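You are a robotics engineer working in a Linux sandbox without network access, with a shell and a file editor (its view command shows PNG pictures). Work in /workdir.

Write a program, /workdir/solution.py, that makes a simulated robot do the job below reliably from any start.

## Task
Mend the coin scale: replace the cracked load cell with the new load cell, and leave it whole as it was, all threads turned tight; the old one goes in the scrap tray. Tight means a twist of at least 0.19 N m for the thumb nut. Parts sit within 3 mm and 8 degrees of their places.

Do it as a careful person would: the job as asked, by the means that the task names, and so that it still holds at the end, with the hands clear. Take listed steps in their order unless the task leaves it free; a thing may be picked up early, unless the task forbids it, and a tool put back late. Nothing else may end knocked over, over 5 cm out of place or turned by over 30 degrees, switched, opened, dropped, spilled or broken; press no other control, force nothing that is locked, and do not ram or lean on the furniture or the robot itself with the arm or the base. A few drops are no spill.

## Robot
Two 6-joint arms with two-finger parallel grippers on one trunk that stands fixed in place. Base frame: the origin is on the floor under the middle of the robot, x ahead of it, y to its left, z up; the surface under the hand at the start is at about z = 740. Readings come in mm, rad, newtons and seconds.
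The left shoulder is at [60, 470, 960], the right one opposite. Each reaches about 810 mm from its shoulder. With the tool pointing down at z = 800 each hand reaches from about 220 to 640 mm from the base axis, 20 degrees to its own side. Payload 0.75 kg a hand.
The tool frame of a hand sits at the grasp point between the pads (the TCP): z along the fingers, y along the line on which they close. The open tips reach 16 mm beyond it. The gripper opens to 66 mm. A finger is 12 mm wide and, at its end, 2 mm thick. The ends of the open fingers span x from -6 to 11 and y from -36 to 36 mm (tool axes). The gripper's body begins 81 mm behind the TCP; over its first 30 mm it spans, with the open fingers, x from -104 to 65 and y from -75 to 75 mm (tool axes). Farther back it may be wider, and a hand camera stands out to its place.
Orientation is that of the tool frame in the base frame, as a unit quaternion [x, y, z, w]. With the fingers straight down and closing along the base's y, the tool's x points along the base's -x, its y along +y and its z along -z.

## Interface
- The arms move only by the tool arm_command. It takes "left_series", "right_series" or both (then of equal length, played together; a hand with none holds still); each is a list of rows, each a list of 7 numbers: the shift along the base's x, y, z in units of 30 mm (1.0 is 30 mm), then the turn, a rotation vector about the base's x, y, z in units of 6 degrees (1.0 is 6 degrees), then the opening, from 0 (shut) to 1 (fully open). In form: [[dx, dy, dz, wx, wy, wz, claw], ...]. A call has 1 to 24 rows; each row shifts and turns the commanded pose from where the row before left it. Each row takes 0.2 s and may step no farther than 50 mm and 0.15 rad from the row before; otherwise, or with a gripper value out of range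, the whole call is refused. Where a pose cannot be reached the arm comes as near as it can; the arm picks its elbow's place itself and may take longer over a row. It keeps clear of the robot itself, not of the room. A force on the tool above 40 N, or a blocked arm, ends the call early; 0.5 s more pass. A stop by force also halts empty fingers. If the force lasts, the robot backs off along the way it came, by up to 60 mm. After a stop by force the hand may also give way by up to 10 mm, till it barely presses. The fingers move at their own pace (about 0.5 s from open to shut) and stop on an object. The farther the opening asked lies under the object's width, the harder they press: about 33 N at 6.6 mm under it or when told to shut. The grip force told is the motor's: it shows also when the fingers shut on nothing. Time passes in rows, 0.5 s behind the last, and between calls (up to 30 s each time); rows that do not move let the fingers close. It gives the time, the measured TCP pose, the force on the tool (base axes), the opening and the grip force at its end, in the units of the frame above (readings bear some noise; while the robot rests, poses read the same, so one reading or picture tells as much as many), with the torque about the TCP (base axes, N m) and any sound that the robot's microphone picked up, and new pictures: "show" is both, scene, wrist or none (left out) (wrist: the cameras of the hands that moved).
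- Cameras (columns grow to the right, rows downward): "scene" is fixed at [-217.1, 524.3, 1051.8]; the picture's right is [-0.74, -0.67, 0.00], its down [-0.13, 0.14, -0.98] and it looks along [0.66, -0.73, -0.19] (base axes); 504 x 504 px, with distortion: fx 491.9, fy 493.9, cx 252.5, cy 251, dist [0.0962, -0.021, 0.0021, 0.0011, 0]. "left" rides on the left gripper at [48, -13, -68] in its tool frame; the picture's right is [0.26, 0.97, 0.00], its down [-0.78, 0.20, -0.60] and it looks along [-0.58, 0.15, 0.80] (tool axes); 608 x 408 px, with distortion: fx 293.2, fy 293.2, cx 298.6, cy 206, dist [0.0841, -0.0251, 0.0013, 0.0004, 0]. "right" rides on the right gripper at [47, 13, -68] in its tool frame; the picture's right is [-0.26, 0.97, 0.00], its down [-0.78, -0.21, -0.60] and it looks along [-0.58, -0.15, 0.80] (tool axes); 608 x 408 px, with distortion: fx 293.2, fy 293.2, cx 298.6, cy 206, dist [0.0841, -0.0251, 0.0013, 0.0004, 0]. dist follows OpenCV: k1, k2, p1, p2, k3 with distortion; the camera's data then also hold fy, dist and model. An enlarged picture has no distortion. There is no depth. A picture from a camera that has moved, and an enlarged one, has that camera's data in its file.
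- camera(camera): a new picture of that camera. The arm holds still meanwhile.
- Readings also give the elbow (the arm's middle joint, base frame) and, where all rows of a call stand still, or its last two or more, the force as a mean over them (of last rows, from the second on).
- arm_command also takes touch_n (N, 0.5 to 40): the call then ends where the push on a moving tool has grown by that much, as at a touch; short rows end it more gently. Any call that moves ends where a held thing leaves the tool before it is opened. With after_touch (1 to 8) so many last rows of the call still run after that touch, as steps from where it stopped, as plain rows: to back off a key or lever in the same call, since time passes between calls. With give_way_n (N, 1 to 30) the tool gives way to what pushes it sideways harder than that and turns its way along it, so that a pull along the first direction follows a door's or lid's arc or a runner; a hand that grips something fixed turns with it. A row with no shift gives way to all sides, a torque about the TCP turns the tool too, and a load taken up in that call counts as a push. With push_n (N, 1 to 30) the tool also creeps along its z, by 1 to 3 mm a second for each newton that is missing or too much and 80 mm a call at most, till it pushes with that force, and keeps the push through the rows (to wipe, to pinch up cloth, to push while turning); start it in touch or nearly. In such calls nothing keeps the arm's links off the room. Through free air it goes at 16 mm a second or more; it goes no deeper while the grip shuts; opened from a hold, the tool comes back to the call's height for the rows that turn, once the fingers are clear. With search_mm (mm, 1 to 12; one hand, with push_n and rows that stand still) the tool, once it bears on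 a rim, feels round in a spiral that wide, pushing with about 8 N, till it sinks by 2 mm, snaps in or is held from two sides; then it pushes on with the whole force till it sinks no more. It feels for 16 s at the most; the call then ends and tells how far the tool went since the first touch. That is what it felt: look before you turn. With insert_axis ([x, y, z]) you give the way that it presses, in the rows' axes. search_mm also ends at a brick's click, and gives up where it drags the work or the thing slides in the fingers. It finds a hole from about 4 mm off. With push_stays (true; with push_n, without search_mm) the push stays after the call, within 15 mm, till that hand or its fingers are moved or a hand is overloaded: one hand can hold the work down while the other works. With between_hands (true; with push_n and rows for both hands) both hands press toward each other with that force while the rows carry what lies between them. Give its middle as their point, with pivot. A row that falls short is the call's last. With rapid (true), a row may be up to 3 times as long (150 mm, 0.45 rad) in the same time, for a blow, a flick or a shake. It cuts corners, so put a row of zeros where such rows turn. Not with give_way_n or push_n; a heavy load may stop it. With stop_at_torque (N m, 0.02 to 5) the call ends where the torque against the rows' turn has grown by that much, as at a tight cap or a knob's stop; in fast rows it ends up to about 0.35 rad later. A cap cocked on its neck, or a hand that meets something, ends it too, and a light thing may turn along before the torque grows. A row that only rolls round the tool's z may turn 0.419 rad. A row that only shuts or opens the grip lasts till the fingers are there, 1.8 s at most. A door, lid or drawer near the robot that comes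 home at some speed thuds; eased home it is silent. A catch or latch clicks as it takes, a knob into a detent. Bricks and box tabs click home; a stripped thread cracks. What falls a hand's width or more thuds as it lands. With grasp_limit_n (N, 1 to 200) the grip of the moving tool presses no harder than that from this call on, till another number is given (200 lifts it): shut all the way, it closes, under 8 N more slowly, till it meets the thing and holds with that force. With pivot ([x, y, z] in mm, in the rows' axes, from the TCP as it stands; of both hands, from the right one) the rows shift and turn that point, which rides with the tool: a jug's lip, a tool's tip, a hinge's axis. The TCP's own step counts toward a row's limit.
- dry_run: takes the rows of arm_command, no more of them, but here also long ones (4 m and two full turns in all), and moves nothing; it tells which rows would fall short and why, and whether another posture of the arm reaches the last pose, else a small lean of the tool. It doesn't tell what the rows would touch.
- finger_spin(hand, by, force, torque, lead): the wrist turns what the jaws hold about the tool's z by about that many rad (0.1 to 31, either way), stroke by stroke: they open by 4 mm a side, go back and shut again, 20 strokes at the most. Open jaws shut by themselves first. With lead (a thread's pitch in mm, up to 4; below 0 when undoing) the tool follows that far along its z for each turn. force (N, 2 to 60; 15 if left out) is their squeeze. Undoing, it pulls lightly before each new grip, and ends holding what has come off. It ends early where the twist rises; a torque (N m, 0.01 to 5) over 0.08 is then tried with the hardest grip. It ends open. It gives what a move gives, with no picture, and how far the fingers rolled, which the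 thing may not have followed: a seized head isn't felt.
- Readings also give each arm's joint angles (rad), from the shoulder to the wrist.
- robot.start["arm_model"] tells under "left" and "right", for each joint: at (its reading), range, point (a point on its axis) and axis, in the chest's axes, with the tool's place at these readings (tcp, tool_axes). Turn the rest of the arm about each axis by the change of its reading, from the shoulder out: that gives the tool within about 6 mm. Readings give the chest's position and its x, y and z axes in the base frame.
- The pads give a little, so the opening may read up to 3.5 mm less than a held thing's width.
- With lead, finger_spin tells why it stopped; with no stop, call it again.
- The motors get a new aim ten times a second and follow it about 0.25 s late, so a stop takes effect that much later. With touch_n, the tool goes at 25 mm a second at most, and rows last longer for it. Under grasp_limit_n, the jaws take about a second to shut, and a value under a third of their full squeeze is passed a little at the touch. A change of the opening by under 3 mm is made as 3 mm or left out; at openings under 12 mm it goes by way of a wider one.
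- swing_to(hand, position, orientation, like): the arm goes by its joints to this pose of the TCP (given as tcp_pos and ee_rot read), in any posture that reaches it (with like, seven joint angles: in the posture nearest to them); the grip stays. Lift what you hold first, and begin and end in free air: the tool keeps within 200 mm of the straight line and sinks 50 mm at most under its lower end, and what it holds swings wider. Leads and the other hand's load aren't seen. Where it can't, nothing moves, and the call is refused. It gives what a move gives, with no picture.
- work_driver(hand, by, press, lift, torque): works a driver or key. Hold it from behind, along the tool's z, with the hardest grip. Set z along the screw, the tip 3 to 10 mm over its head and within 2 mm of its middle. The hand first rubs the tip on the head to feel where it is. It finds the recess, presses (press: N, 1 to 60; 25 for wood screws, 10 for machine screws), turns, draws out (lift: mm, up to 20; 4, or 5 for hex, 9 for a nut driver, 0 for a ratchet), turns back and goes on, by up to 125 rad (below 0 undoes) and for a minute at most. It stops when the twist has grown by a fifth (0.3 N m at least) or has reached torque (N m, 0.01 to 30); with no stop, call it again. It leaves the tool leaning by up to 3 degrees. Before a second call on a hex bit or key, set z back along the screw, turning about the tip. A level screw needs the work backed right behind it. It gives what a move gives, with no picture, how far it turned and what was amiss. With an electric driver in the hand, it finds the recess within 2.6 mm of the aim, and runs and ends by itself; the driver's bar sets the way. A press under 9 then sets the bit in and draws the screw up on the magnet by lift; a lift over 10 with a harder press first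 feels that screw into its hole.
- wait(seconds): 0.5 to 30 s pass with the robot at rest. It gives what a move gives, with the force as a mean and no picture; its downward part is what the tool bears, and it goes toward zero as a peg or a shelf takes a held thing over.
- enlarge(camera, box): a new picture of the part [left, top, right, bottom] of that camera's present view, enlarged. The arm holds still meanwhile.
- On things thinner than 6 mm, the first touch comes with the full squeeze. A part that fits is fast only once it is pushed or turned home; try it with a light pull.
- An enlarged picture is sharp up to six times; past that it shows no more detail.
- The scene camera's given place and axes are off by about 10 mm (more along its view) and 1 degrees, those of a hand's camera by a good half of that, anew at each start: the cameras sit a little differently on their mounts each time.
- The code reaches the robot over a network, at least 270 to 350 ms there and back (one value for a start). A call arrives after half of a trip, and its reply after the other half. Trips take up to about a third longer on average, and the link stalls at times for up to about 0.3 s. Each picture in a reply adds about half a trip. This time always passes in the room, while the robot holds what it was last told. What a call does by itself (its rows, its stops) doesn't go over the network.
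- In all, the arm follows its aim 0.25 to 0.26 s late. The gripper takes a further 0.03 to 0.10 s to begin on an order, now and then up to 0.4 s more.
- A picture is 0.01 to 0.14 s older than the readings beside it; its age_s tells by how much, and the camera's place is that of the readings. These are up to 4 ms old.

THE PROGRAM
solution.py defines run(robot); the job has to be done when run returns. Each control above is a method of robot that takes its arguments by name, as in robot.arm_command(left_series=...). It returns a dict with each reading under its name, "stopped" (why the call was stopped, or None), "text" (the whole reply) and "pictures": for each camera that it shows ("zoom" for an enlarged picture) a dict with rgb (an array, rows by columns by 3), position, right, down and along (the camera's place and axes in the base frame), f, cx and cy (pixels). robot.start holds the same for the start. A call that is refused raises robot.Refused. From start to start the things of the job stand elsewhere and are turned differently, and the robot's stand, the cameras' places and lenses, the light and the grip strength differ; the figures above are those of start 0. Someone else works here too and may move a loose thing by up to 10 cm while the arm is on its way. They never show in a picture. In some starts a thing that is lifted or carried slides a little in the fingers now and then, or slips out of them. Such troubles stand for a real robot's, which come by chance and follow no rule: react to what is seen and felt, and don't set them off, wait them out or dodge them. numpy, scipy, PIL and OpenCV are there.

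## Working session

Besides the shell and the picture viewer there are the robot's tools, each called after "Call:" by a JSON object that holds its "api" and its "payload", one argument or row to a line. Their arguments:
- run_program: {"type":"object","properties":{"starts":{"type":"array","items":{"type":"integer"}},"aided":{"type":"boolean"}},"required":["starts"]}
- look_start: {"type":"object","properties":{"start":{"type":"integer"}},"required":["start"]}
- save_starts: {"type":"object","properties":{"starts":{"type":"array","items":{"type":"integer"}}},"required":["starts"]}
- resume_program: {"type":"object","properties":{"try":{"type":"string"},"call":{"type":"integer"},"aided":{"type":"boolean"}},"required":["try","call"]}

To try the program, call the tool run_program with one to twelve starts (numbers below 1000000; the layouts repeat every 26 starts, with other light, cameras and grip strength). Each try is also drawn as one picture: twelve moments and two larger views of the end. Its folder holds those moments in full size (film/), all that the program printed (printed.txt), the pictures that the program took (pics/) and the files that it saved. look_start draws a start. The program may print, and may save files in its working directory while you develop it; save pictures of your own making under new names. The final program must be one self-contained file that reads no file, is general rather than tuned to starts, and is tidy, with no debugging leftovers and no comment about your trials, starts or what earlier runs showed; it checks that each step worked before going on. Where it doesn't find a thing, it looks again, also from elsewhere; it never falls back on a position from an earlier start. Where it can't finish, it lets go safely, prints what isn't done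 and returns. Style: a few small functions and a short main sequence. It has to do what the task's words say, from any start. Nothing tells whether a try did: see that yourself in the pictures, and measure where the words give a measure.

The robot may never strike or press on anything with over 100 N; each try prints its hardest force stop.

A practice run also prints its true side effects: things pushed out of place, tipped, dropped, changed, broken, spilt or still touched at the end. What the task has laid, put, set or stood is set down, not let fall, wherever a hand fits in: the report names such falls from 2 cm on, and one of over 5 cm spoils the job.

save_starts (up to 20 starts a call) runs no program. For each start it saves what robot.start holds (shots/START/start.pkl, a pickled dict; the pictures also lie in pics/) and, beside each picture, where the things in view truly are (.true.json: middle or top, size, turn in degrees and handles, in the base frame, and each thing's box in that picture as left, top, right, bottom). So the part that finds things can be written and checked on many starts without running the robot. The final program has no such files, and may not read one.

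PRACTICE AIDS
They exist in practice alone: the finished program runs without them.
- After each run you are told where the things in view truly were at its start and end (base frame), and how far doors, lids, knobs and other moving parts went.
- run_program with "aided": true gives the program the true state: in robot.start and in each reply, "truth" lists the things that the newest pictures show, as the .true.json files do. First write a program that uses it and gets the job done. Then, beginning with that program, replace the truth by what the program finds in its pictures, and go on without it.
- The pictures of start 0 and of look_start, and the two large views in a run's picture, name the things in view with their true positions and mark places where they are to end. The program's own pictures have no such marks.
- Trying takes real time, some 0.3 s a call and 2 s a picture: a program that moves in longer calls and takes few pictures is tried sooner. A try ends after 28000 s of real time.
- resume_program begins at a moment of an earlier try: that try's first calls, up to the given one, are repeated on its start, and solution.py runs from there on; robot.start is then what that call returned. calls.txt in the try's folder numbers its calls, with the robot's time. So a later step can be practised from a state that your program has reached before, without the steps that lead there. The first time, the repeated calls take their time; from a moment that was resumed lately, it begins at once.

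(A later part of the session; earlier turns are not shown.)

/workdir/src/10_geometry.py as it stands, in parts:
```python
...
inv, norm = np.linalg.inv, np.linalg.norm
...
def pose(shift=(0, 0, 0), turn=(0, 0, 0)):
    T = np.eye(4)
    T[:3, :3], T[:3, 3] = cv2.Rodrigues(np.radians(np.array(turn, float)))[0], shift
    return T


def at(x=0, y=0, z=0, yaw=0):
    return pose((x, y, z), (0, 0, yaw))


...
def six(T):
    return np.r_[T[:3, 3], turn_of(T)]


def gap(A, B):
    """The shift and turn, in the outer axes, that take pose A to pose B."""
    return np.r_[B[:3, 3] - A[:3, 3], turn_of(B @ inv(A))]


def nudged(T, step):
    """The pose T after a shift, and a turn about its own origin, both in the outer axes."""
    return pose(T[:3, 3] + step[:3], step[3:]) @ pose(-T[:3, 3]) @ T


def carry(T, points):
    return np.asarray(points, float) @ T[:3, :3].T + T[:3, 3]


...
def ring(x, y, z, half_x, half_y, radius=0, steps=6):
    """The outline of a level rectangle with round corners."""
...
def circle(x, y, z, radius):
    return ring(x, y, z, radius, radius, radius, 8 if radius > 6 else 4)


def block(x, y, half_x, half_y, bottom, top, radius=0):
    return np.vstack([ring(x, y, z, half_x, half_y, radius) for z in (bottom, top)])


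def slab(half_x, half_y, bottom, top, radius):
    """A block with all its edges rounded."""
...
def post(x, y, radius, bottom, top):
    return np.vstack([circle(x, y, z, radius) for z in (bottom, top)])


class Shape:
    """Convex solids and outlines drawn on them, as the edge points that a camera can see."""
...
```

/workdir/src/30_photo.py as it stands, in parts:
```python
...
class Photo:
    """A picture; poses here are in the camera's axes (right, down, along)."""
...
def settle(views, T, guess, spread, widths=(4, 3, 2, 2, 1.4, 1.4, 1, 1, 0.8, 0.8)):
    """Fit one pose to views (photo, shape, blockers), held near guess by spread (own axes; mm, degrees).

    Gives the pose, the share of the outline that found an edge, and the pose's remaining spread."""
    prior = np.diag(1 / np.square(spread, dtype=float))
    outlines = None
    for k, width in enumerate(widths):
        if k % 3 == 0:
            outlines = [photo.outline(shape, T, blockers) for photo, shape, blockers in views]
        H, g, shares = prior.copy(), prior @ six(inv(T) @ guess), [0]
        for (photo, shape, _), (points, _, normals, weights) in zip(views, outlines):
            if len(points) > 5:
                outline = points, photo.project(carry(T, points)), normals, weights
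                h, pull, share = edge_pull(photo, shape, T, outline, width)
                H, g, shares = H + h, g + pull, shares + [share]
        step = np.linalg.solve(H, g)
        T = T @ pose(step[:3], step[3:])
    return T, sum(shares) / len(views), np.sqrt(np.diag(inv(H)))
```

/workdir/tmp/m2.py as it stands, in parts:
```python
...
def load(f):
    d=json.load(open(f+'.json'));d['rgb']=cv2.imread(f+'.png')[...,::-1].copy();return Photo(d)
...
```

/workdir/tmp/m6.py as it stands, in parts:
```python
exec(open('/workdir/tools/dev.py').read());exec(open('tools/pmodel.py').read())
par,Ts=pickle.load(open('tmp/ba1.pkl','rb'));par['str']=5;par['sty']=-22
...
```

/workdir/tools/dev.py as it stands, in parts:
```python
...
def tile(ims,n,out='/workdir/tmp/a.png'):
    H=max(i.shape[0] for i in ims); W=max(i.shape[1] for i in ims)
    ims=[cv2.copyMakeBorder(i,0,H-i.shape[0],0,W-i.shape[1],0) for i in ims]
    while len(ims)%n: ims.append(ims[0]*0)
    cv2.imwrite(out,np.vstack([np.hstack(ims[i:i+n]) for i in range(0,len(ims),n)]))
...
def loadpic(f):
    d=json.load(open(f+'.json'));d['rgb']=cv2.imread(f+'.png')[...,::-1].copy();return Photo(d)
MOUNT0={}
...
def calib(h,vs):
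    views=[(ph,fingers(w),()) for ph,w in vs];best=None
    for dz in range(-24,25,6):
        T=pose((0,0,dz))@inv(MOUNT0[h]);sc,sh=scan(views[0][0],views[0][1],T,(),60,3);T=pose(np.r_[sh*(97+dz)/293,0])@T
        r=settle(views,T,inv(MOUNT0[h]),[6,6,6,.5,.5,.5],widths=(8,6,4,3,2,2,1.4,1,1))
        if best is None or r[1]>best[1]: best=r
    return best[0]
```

View /workdir/tmp/a.png

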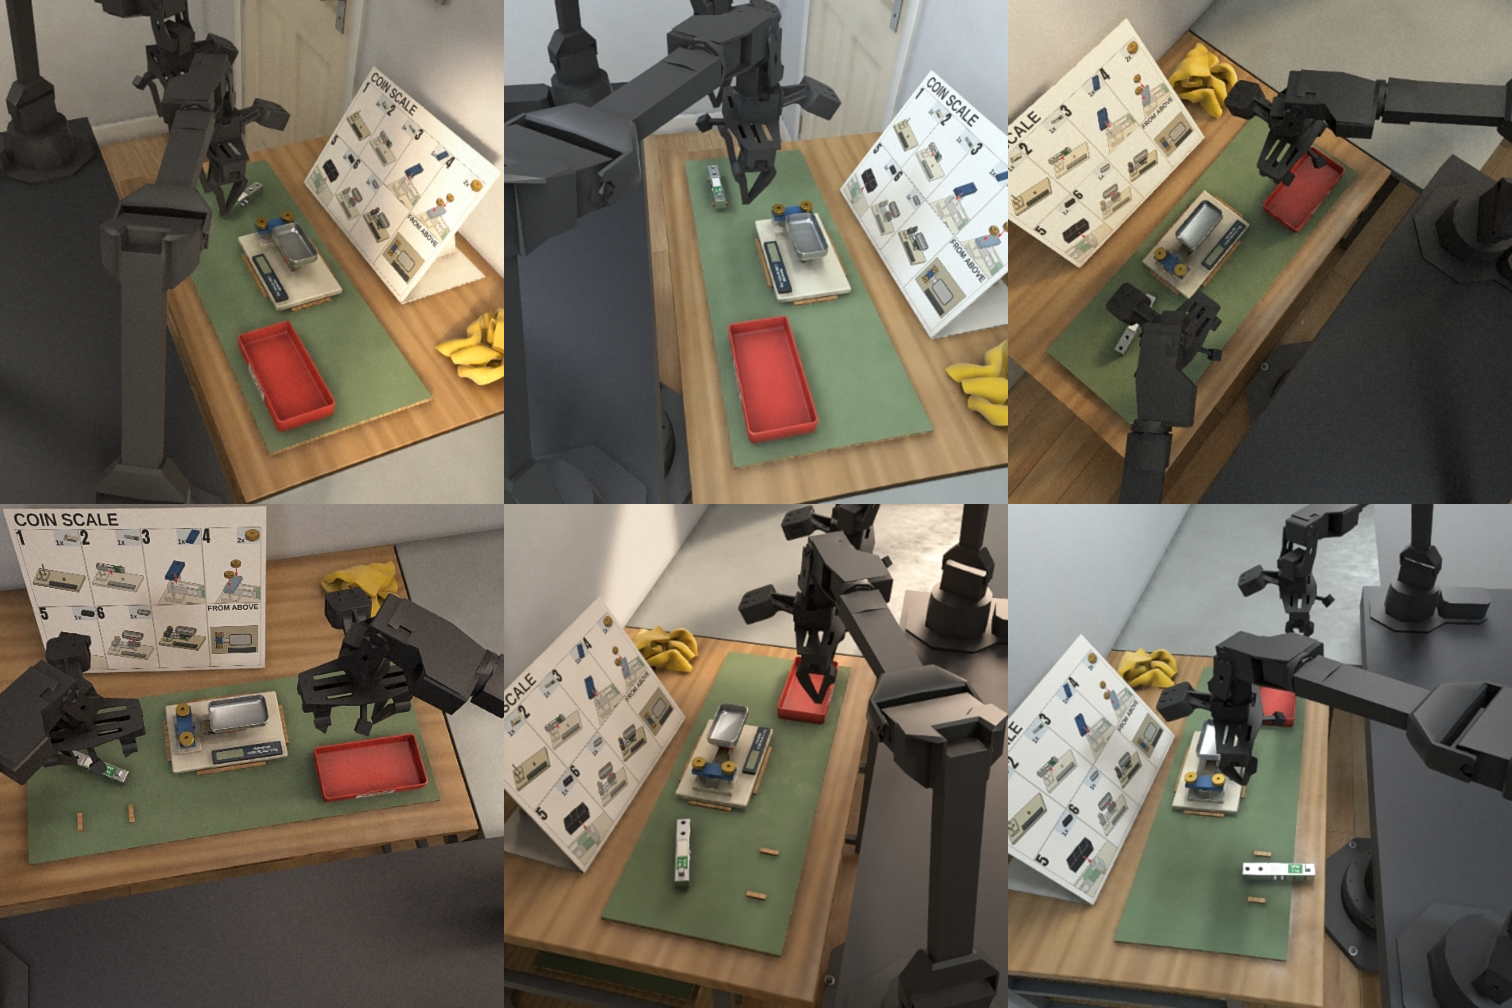

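```bash
cd /workdir; cat > src/20_models.py <<'E'
# ---------------------------------------------------------------- the things, in their own axes
# The scale's axes start on the board under the middle of its base; y runs toward the clamp.

UP, DOWN = np.array([0, 0, 1.0]), pose(turn=(0, 180, 0))
STUD_X, STUD_Y, STUD_TOP = 28, 72, 68
BOARD = ring(-45, 0, 0, 145, 370)

BASE = Shape([slab(68, 108, 3.1, 15.7, 3.4), block(0, 72.2, 37.3, 21.8, 15.7, 28),
              block(-53, -33.5, 12.6, 64.3, 16.5, 24.5), post(0, -25, 5.8, 15.7, 27.5)]
             + [block(s * 72.2, 0, 3.8, 64.5, 0, 4.4) for s in (-1, 1)]
             + [block(0, s * 112.4, 40.7, 3.6, 0, 4.4) for s in (-1, 1)]
             + [post(s * STUD_X, STUD_Y, 3, 28, STUD_TOP) for s in (-1, 1)],
             [(ring(-53.1, -1, 25, 7.6, 24.9, 1.5), UP)])
CELL = Shape([block(0, 0, 10.8, 64.9, 0, 22), block(0, -52, 5, 5, 22, 32.5)],
             [(circle(0, y, 22, 3.6), UP) for y in (33, 57)]
             + [(ring(0, 0, 22, 8, 15), UP), (ring(0, -30, 22, 9, 13), UP)])
PLATE = Shape([block(0, 0, 38.8, 13.85, 0.3, 8.8)], [(circle(s * STUD_X, 0, 8.8, 4), UP) for s in (-1, 1)])
NUT = Shape([post(0, 0, 12.9, 4.7, 12.4), post(0, 0, 6.8, 0, 4.7)], [(circle(0, 0, 12.4, 3.4), UP)])
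CARRIER = Shape([block(0, 0, 14.8, 30, 0, 20)])
SCOOP = Shape([np.vstack([block(0, 0, 28, 51.4, 12.9, 27.2, 10.3), ring(0, 0, 8.9, 26.1, 49.5, 8.4)]),
               block(0, 0, 16.5, 32.4, 0, 8.9)])
TRAY = Shape([block(0, 0, 50, 95, 0, 4)] + [block(s * 48.5, 0, 1.5, 90, 4, 30) for s in (-1, 1)]
             + [block(0, s * 93.5, 45, 1.5, 4, 30) for s in (-1, 1)], spacing=4)

FINGER = np.array([(-1.9, 0.25, 16.9), (8, 0.25, 16.9), (-1.9, 1.8, 16.9), (8, 1.8, 16.9),
                   (-20.6, 5.25, -36.3), (18.7, 5.25, -36.3), (-20.6, 24.6, -36.3), (18.7, 24.6, -36.3),
                   (-26, 7, -56), (26, 7, -51), (-26, 32, -56), (26, 32, -51)])
PALM = Shape([block(0, 0, 32, 75, -111, -78), block(-65, 0, 40, 35, -140, -81), block(50, 0, 16, 30, -90, -56)],
             spacing=8)


@lru_cache(maxsize=None)
def fingers(width, corners=len(FINGER)):
    """Both fingers in the tool's axes; the first eight corners are the wedges that the camera sees."""
    return Shape([(FINGER[:corners] + [0, width / 2, 0]) * [1, side, 1] for side in (1, -1)], above=-31)
E
cat > src/40_arm.py <<'E'
# ---------------------------------------------------------------- an arm

JOINTS = [0, 1, 3, 4, 5, 6]
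PLAY = np.array([6, 11, 5.5, 6, 6, 7.5]) / 1000
LASTING = np.r_[0.03, 0.015, 0.015, 0.05, 0.05, 0.05, 30, 30, 10, 0.4, 0.4, 5, 1.2, 1.2, 1.2, 0.4, 0.4, 0.4]
PASSING = np.r_[0.7, 0.7, 0.7, 0.2, 0.2, 0.2]


class Trouble(Exception):
    """A step did not work."""


def skew(v):
    return np.array([[0, -v[2], v[1]], [v[2], 0, -v[0]], [-v[1], v[0], 0]])


class Arm:
    """An arm that learns its errors from pictures; its poses are the tool's, in the scale's axes.

    The errors are the joints' offsets, those of the base and the tool, and a rest that fades with travel."""

    def __init__(self, robot, name):
        self.robot, self.name, self.side = robot, name, 1 if name == 'left' else -1
        model = robot.start['arm_model'][name]
        chest = pose(robot.start['chest position'])
        chest[:3, :3] = Rotation.from_matrix(np.transpose(robot.start['chest axes'])).as_matrix()
        self.zero, self.limits = np.array(model['at'])[JOINTS], np.array(model['range'])[JOINTS]
        self.pivots, axes = carry(chest, model['point'])[JOINTS], np.array(model['axis'])[JOINTS] @ chest[:3, :3].T
        self.axes = axes / norm(axes, axis=1, keepdims=True)
        self.home = chest @ pose(model['tcp'], Rotation.from_matrix(np.transpose(model['tool_axes'])).as_rotvec(True))
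        self.base, self.errors, self.doubt = np.eye(4), np.zeros(24), np.diag(np.r_[LASTING, PASSING] ** 2)
        self.q, self.sag, self.lag, self.opening = self.zero, np.zeros(6), np.zeros(6), 66
        self.read(robot.start)
        self.aim = self.q
        self.mount = inv(Photo(robot.start['pictures'][name]).told) @ self.forward(self.q)[0]

    def forward(self, q):
        """The tool's pose by the motors, and how it changes with each joint."""
        T, axes, pivots = np.eye(4), [], []
        for axis, pivot, angle in zip(self.axes, self.pivots, np.degrees(q - self.zero)):
            axes.append(T[:3, :3] @ axis)
            pivots.append(carry(T, pivot))
            turn = pose(pivot, axis * angle)
            turn[:3, 3] -= turn[:3, :3] @ pivot
            T = T @ turn
        T = T @ self.home
        return T, np.vstack([np.cross(axes, T[:3, 3] - pivots).T, np.degrees(axes).T])

    def inverse(self, goal, q):
        weight = np.array([1, 1, 1, 3, 3, 3.0])
        for _ in range(25):
            T, J = self.forward(q)
            miss, J = gap(T, goal) * weight, J * weight[:, None]
            if norm(miss) < 0.01:
                break
            step = np.linalg.solve(J.T @ J + 5 * np.eye(6), J.T @ miss)
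            q = q + step / max(1, np.abs(step[:5]).max() / 0.4)
            q[2] = max(q[2], 0.1)
        return np.r_[q[:5], (q[5] + np.pi) % (2 * np.pi) - np.pi]

    def placed(self, q, errors=None):
        offsets, base, tool, rest = (self.errors if errors is None else errors).reshape(4, 6)
        return nudged(pose(base[:3], base[3:]) @ self.base @ self.forward(q + offsets)[0] @ pose(tool[:3], tool[3:]), rest)

    def solve(self, goal, seed=None):
        offsets, base, tool, rest = self.errors.reshape(4, 6)
        goal = inv(pose(base[:3], base[3:]) @ self.base) @ nudged(goal, -rest) @ inv(pose(tool[:3], tool[3:]))
        return self.inverse(goal, (self.q if seed is None else seed) + offsets) - offsets

    def strain(self, goal):
        """How near to the end of its reach the arm is at this pose: 0 is easy, inf is beyond it."""
        wrist = carry(inv(self.base), carry(goal, (0, 0, -200)))
        if norm(wrist - self.pivots[1]) > 640:
            return np.inf
        q = self.solve(goal)
        room = np.minimum(q - self.limits[:, 0], self.limits[:, 1] - q)
        if room[2] < 0.3 or room.min() < 0.12:
            return np.inf
        return max(0, 0.75 - room[2]) ** 2 * 20

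    @property
    def now(self):
        return self.placed(self.q)

    @property
    def view(self):
        """Takes the scale's axes to the camera's."""
        return self.mount @ inv(self.now)

    def read(self, reply):
        told = pose(reply[self.name + '_tcp_pos'], Rotation.from_quat(reply[self.name + '_ee_rot']).as_rotvec(True))
        q = self.inverse(told, np.array(reply[self.name + '_joint angles'])[JOINTS])
        fade = np.r_[np.ones(18), np.full(6, np.exp(-norm(q - self.q) / 0.4))]
        self.errors = self.errors * fade
        self.doubt = self.doubt * np.outer(fade, fade) + np.diag(
            np.r_[LASTING * 0.003, PASSING] ** 2 * (1 - fade[-1] ** 2))
        self.q, self.reply, self.width = q, reply, reply[self.name + '_gripper_width']
        self.force, self.moment = (np.array(reply[self.name + k]) for k in ('_contact_force', '_moment'))

    def sensitivity(self):
        steps = np.diag(np.r_[LASTING, PASSING] / 100)
        return np.column_stack([gap(self.now, self.placed(self.q, self.errors + s)) / s.sum() for s in steps])

    def learn(self, seen, noise):
        """Take in a sighting of the tool's pose, with its covariance; one that is far off is refused."""
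        H, miss = self.sensitivity(), gap(self.now, seen)
        spread = inv(H @ self.doubt @ H.T + noise)
        if miss @ spread @ miss > 80:
            return False
        gain = self.doubt @ H.T @ spread
        self.errors, self.doubt = self.errors + gain @ miss, self.doubt - gain @ H @ self.doubt
        self.doubt = (self.doubt + self.doubt.T) / 2
        return True

    def photo(self):
        return Photo(self.robot.camera(camera=self.name)['pictures'][self.name])

    def follow(self, path, free=True, **options):
        """Run through these joint angles, leading each joint by its friction; gives the reason for a stop."""
        rows, last = [], self.q
        for q in path:
            self.lag = np.clip(self.lag + 6 * (q - last), -PLAY, PLAY)
            aim = q + self.sag + self.lag
            step = gap(self.forward(self.aim)[0], self.forward(aim)[0])
            count = int(max(norm(step[:3]) / 48, norm(step[3:]) / 8.3)) + 1
            rows += [[*(step[:3] / 30 / count), *(step[3:] / 6 / count), self.opening / 66]] * count
            self.aim, last = aim, q
        for first in range(0, len(rows), 24):
            reply = self.robot.arm_command(**{self.name + '_series': rows[first:first + 24]}, **options)
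            self.read(reply)
            if reply['stopped']:
                self.aim = self.q + self.sag + self.lag
                return reply['stopped']
        if free:
            self.sag = np.clip(self.aim - self.q - self.lag, -0.08, 0.08)
            self.aim = self.q + self.sag + self.lag
        return None

    def line(self, start, goal, pace=30):
        """Joint angles along a straight line, with a soft start and end."""
        first = self.solve(start)
        last = self.solve(goal, first)
        count = int(1.4 * max(norm(gap(start, goal)[:3]) / pace, np.abs(last - first)[[0, 3, 4, 5]].sum() / 0.12)) + 1
        path = []
        for t in (1 - np.cos(np.arange(1, count + 1) / count * np.pi)) / 2:
            q = first + t * (last - first)
            T = self.placed(q)
            T[:3, 3] = start[:3, 3] + t * (goal[:3, 3] - start[:3, 3])
            path.append(self.solve(T, q))
        return path

    def move(self, *goals, pace=30, **options):
        path = [q for a, b in zip((self.now,) + goals, goals) for q in self.line(a, b, pace)]
        return self.follow(path, **options)

    def trim(self, goal, within=0.6):
        """Creep up on a pose in free air; 5 mm count as much as 1 degree does at 300 mm."""
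        for _ in range(6):
            if norm(gap(self.now, goal) * [1, 1, 0.6, 1, 1, 1]) < within:
                return
            self.follow([self.solve(goal)])

    def open(self, width, **options):
        self.opening = min(width, 66)
        self.read(self.robot.arm_command(**{self.name + '_series': [[0] * 6 + [self.opening / 66]]}, **options))
E
python3 - <<'E'
s=open('/workdir/src/30_photo.py').read()
s=s.replace("Gives the pose, the share of the outline that found an edge, and the pose's remaining spread.","Gives the pose, the share of the outline that found an edge, and the pose's covariance.")
s=s.replace("return T, sum(shares) / len(views), np.sqrt(np.diag(inv(H)))","return T, sum(shares) / len(views), inv(H)")
open('/workdir/src/30_photo.py','w').write(s)
s=open('/workdir/tools/dev.py').read()
s=s.replace("fingers(w),","fingers(round(w,1),8),")
open('/workdir/tools/dev.py','w').write(s)
E
cat > tmp/v.py <<'E'
exec(open('/workdir/tools/dev.py').read())
class R: pass
out=[]
for s in range(40):
    r=R();r.start=pickle.load(open(f'shots/{s}/start.pkl','rb'))
    for n in ('left','right'):
        a=Arm(r,n);out.append(six(inv(MOUNT0[n])@inv(a.mount)))
out=np.array(out);print(out.mean(0),out.std(0),np.abs(out).max(0))
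import time;t=time.time()
for i in range(100): a.solve(at(400,-100,850,i)@DOWN)
print((time.time()-t)/100);t=time.time();a.sensitivity();print(time.time()-t)
E
python3 tmp/v.py
```

```text
[-0.07 -0.08  0.11 -0.05 -0.02 -0.  ] [0.48 0.44 0.4  0.07 0.08 0.08] [1.13 0.96 1.13 0.18 0.21 0.18]
0.0007173824310302735
0.007534027099609375
```

```bash
cd /workdir; cat > tmp/v.py <<'E'
exec(open('/workdir/tools/dev.py').read())
ims=[]
for s in range(40):
  for c in ('left','right'):
    ph=loadpic(f'shots/{s}/pics/000_{c}')
    lab=np.log(ph.smooth+12)
    g=lab[...,1]-(0.65*lab[...,0]+0.35*lab[...,2])
    m=g>0.08
    if m.sum()>2000:
        print(s,c,np.median(ph.smooth[m],0),np.percentile(g[m],[10,50,90]),np.median((lab[...,1]-lab[...,0])[m]).round(2),np.median((lab[...,1]-lab[...,2])[m]).round(2))
    if s<18:
        ims.append(np.vstack([cv2.resize(ph.rgb[...,::-1],None,fx=.5,fy=.5,interpolation=cv2.INTER_AREA)]))
tile(ims,6)
E
python3 tmp/v.py
```

```text
0 left [144.39 153.85 113.15] [0.13 0.14 0.15] 0.06 0.28
0 right [118.78 125.73  90.06] [0.11 0.14 0.15] 0.06 0.29
1 left [109.48 127.17 100.83] [0.15 0.16 0.17] 0.14 0.2
1 right [126.6  146.24 113.13] [0.14 0.16 0.18] 0.13 0.22
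2 left [130.31 140.35  98.23] [0.14 0.16 0.17] 0.07 0.32
2 right [121.32 127.05  86.92] [0.13 0.15 0.17] 0.06 0.33
3 left [106.06 113.88  78.97] [0.14 0.16 0.17] 0.07 0.33
3 right [ 98.85 104.81  72.97] [0.12 0.14 0.16] 0.05 0.32
4 left [128.57 144.39 106.79] [0.15 0.16 0.18] 0.11 0.27
4 right [122.09 128.01  87.71] [0.11 0.15 0.16] 0.05 0.33
5 left [130.54 143.27 104.59] [0.14 0.15 0.16] 0.08 0.29
5 right [117.83 126.9   91.28] [0.11 0.14 0.16] 0.06 0.29
6 left [128.28 145.43 113.43] [0.14 0.15 0.17] 0.12 0.22
6 right [116.54 122.68  90.13] [0.11 0.14 0.16] 0.08 0.27
7 left [101.35 109.51  80.43] [0.13 0.14 0.15] 0.07 0.27
7 right [110.46 117.8   85.47] [0.12 0.14 0.15] 0.06 0.28
8 left [136.93 144.46 106.42] [0.12 0.13 0.14] 0.05 0.28
8 right [109.7  111.59  77.9 ] [0.11 0.13 0.15] 0.04 0.3
9 left [123.48 140.79 103.89] [0.16 0.17 0.18] 0.12 0.27
9 right [78.38 88.94 67.55] [0.13 0.16 0.17] 0.12 0.23
10 left [102.99 113.06  83.47] [0.13 0.15 0.16] 0.08 0.27
10 right [ 98.44 113.7   85.98] [0.12 0.18 0.2 ] 0.15 0.25
11 left [110.38 125.45  95.53] [0.14 0.16 0.17] 0.12 0.24
11 right [122.26 131.71  97.59] [0.12 0.14 0.15] 0.07 0.26
12 left [102.82 111.53  83.5 ] [0.12 0.14 0.14] 0.07 0.26
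12 right [106.57 112.21  79.9 ] [0.11 0.14 0.15] 0.05 0.29
13 left [124.65 142.09 111.86] [0.13 0.15 0.16] 0.12 0.22
13 right [135.06 147.98 116.03] [0.11 0.13 0.14] 0.09 0.21
14 left [107.98 122.62  94.2 ] [0.14 0.16 0.17] 0.11 0.23
14 right [105.76 119.86  92.03] [0.13 0.16 0.17] 0.11 0.23
15 left [134.2  145.47 107.65] [0.13 0.14 0.15] 0.07 0.27
15 right [118.38 133.09 100.22] [0.14 0.16 0.17] 0.11 0.25
16 left [106.18 120.78  91.26] [0.14 0.16 0.17] 0.12 0.25
16 right [120.76 127.99  93.74] [0.11 0.13 0.15] 0.06 0.28
17 left [120.32 125.16  88.12] [0.12 0.13 0.14] 0.03 0.31
17 right [88.11 95.63 69.37] [0.11 0.15 0.16] 0.08 0.28
18 left [115.35 120.59  89.4 ] [0.11 0.12 0.13] 0.04 0.26
18 right [134.41 147.23 112.06] [0.13 0.15 0.16] 0.1 0.24
19 left [116.98 131.67  98.61] [0.15 0.16 0.18] 0.11 0.26
19 right [ 92.81 105.83  76.11] [0.13 0.18 0.19] 0.14 0.26
20 left [115.72 126.29  89.02] [0.15 0.16 0.17] 0.08 0.32
20 right [104.8  114.87  79.8 ] [0.14 0.16 0.18] 0.08 0.32
21 left [131.18 146.73 109.72] [0.13 0.15 0.16] 0.1 0.25
21 right [130.28 146.14 109.41] [0.15 0.16 0.17] 0.11 0.26
22 left [105.09 115.05  85.99] [0.13 0.15 0.16] 0.08 0.27
22 right [130.96 145.5  113.35] [0.12 0.14 0.15] 0.09 0.23
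23 left [113.31 125.76  92.66] [0.14 0.16 0.16] 0.09 0.27
23 right [132.93 144.39 104.61] [0.13 0.15 0.16] 0.08 0.28
24 left [139.85 157.81 125.76] [0.14 0.15 0.16] 0.12 0.21
24 right [136.55 152.83 116.38] [0.14 0.15 0.16] 0.11 0.23
25 left [85.99 96.16 70.93] [0.14 0.16 0.17] 0.1 0.27
25 right [103.32 112.68  83.38] [0.12 0.14 0.16] 0.07 0.27
26 left [151.7  154.14 107.63] [0.11 0.12 0.13] 0.01 0.33
26 right [165.66 170.7  120.63] [0.11 0.12 0.13] 0.03 0.3
27 left [136.76 144.37 100.94] [0.14 0.15 0.16] 0.05 0.32
27 right [112.6  119.63  82.81] [0.12 0.15 0.16] 0.06 0.32
28 left [114.88 123.71  94.46] [0.12 0.13 0.14] 0.07 0.23
28 right [123.71 139.23 105.45] [0.12 0.15 0.17] 0.12 0.22
29 left [161.21 165.15 118.56] [0.11 0.12 0.13] 0.02 0.3
29 right [151.5  162.75 120.9 ] [0.12 0.14 0.16] 0.07 0.26
30 left [135.91 150.58 113.51] [0.14 0.15 0.17] 0.1 0.25
30 right [113.3  116.59  79.14] [0.11 0.13 0.14] 0.03 0.32
31 left [108.31 119.38  94.71] [0.11 0.13 0.14] 0.09 0.2
31 right [116.15 123.85  97.47] [0.1  0.12 0.13] 0.07 0.21
32 left [146.45 155.35 112.86] [0.13 0.14 0.15] 0.05 0.29
32 right [131.49 137.25  96.99] [0.11 0.14 0.15] 0.06 0.3
33 left [143.57 148.3  104.76] [0.12 0.13 0.14] 0.03 0.31
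33 right [120.94 131.3   94.65] [0.12 0.15 0.16] 0.08 0.28
34 left [109.87 131.86 106.07] [0.16 0.17 0.18] 0.16 0.19
34 right [ 88.88 100.74  79.08] [0.12 0.15 0.16] 0.12 0.21
35 left [118.35 119.76  80.79] [0.12 0.13 0.14] 0.01 0.35
35 right [162.49 161.58 110.81] [0.1  0.12 0.13] -0.01 0.34
36 left [148.67 163.52 126.44] [0.13 0.14 0.15] 0.09 0.23
36 right [143.95 158.47 126.1 ] [0.11 0.14 0.15] 0.1 0.2
37 left [131.12 150.09 116.45] [0.14 0.16 0.17] 0.12 0.23
37 right [131.65 151.79 119.34] [0.14 0.16 0.17] 0.13 0.21
38 left [90.89 98.79 72.86] [0.13 0.14 0.15] 0.07 0.26
38 right [128.1  137.28 101.29] [0.12 0.14 0.15] 0.07 0.26
39 left [ 99.26 128.65 108.66] [0.14 0.21 0.22] 0.24 0.15
39 right [131.87 147.84 114.31] [0.13 0.15 0.17] 0.12 0.21
```

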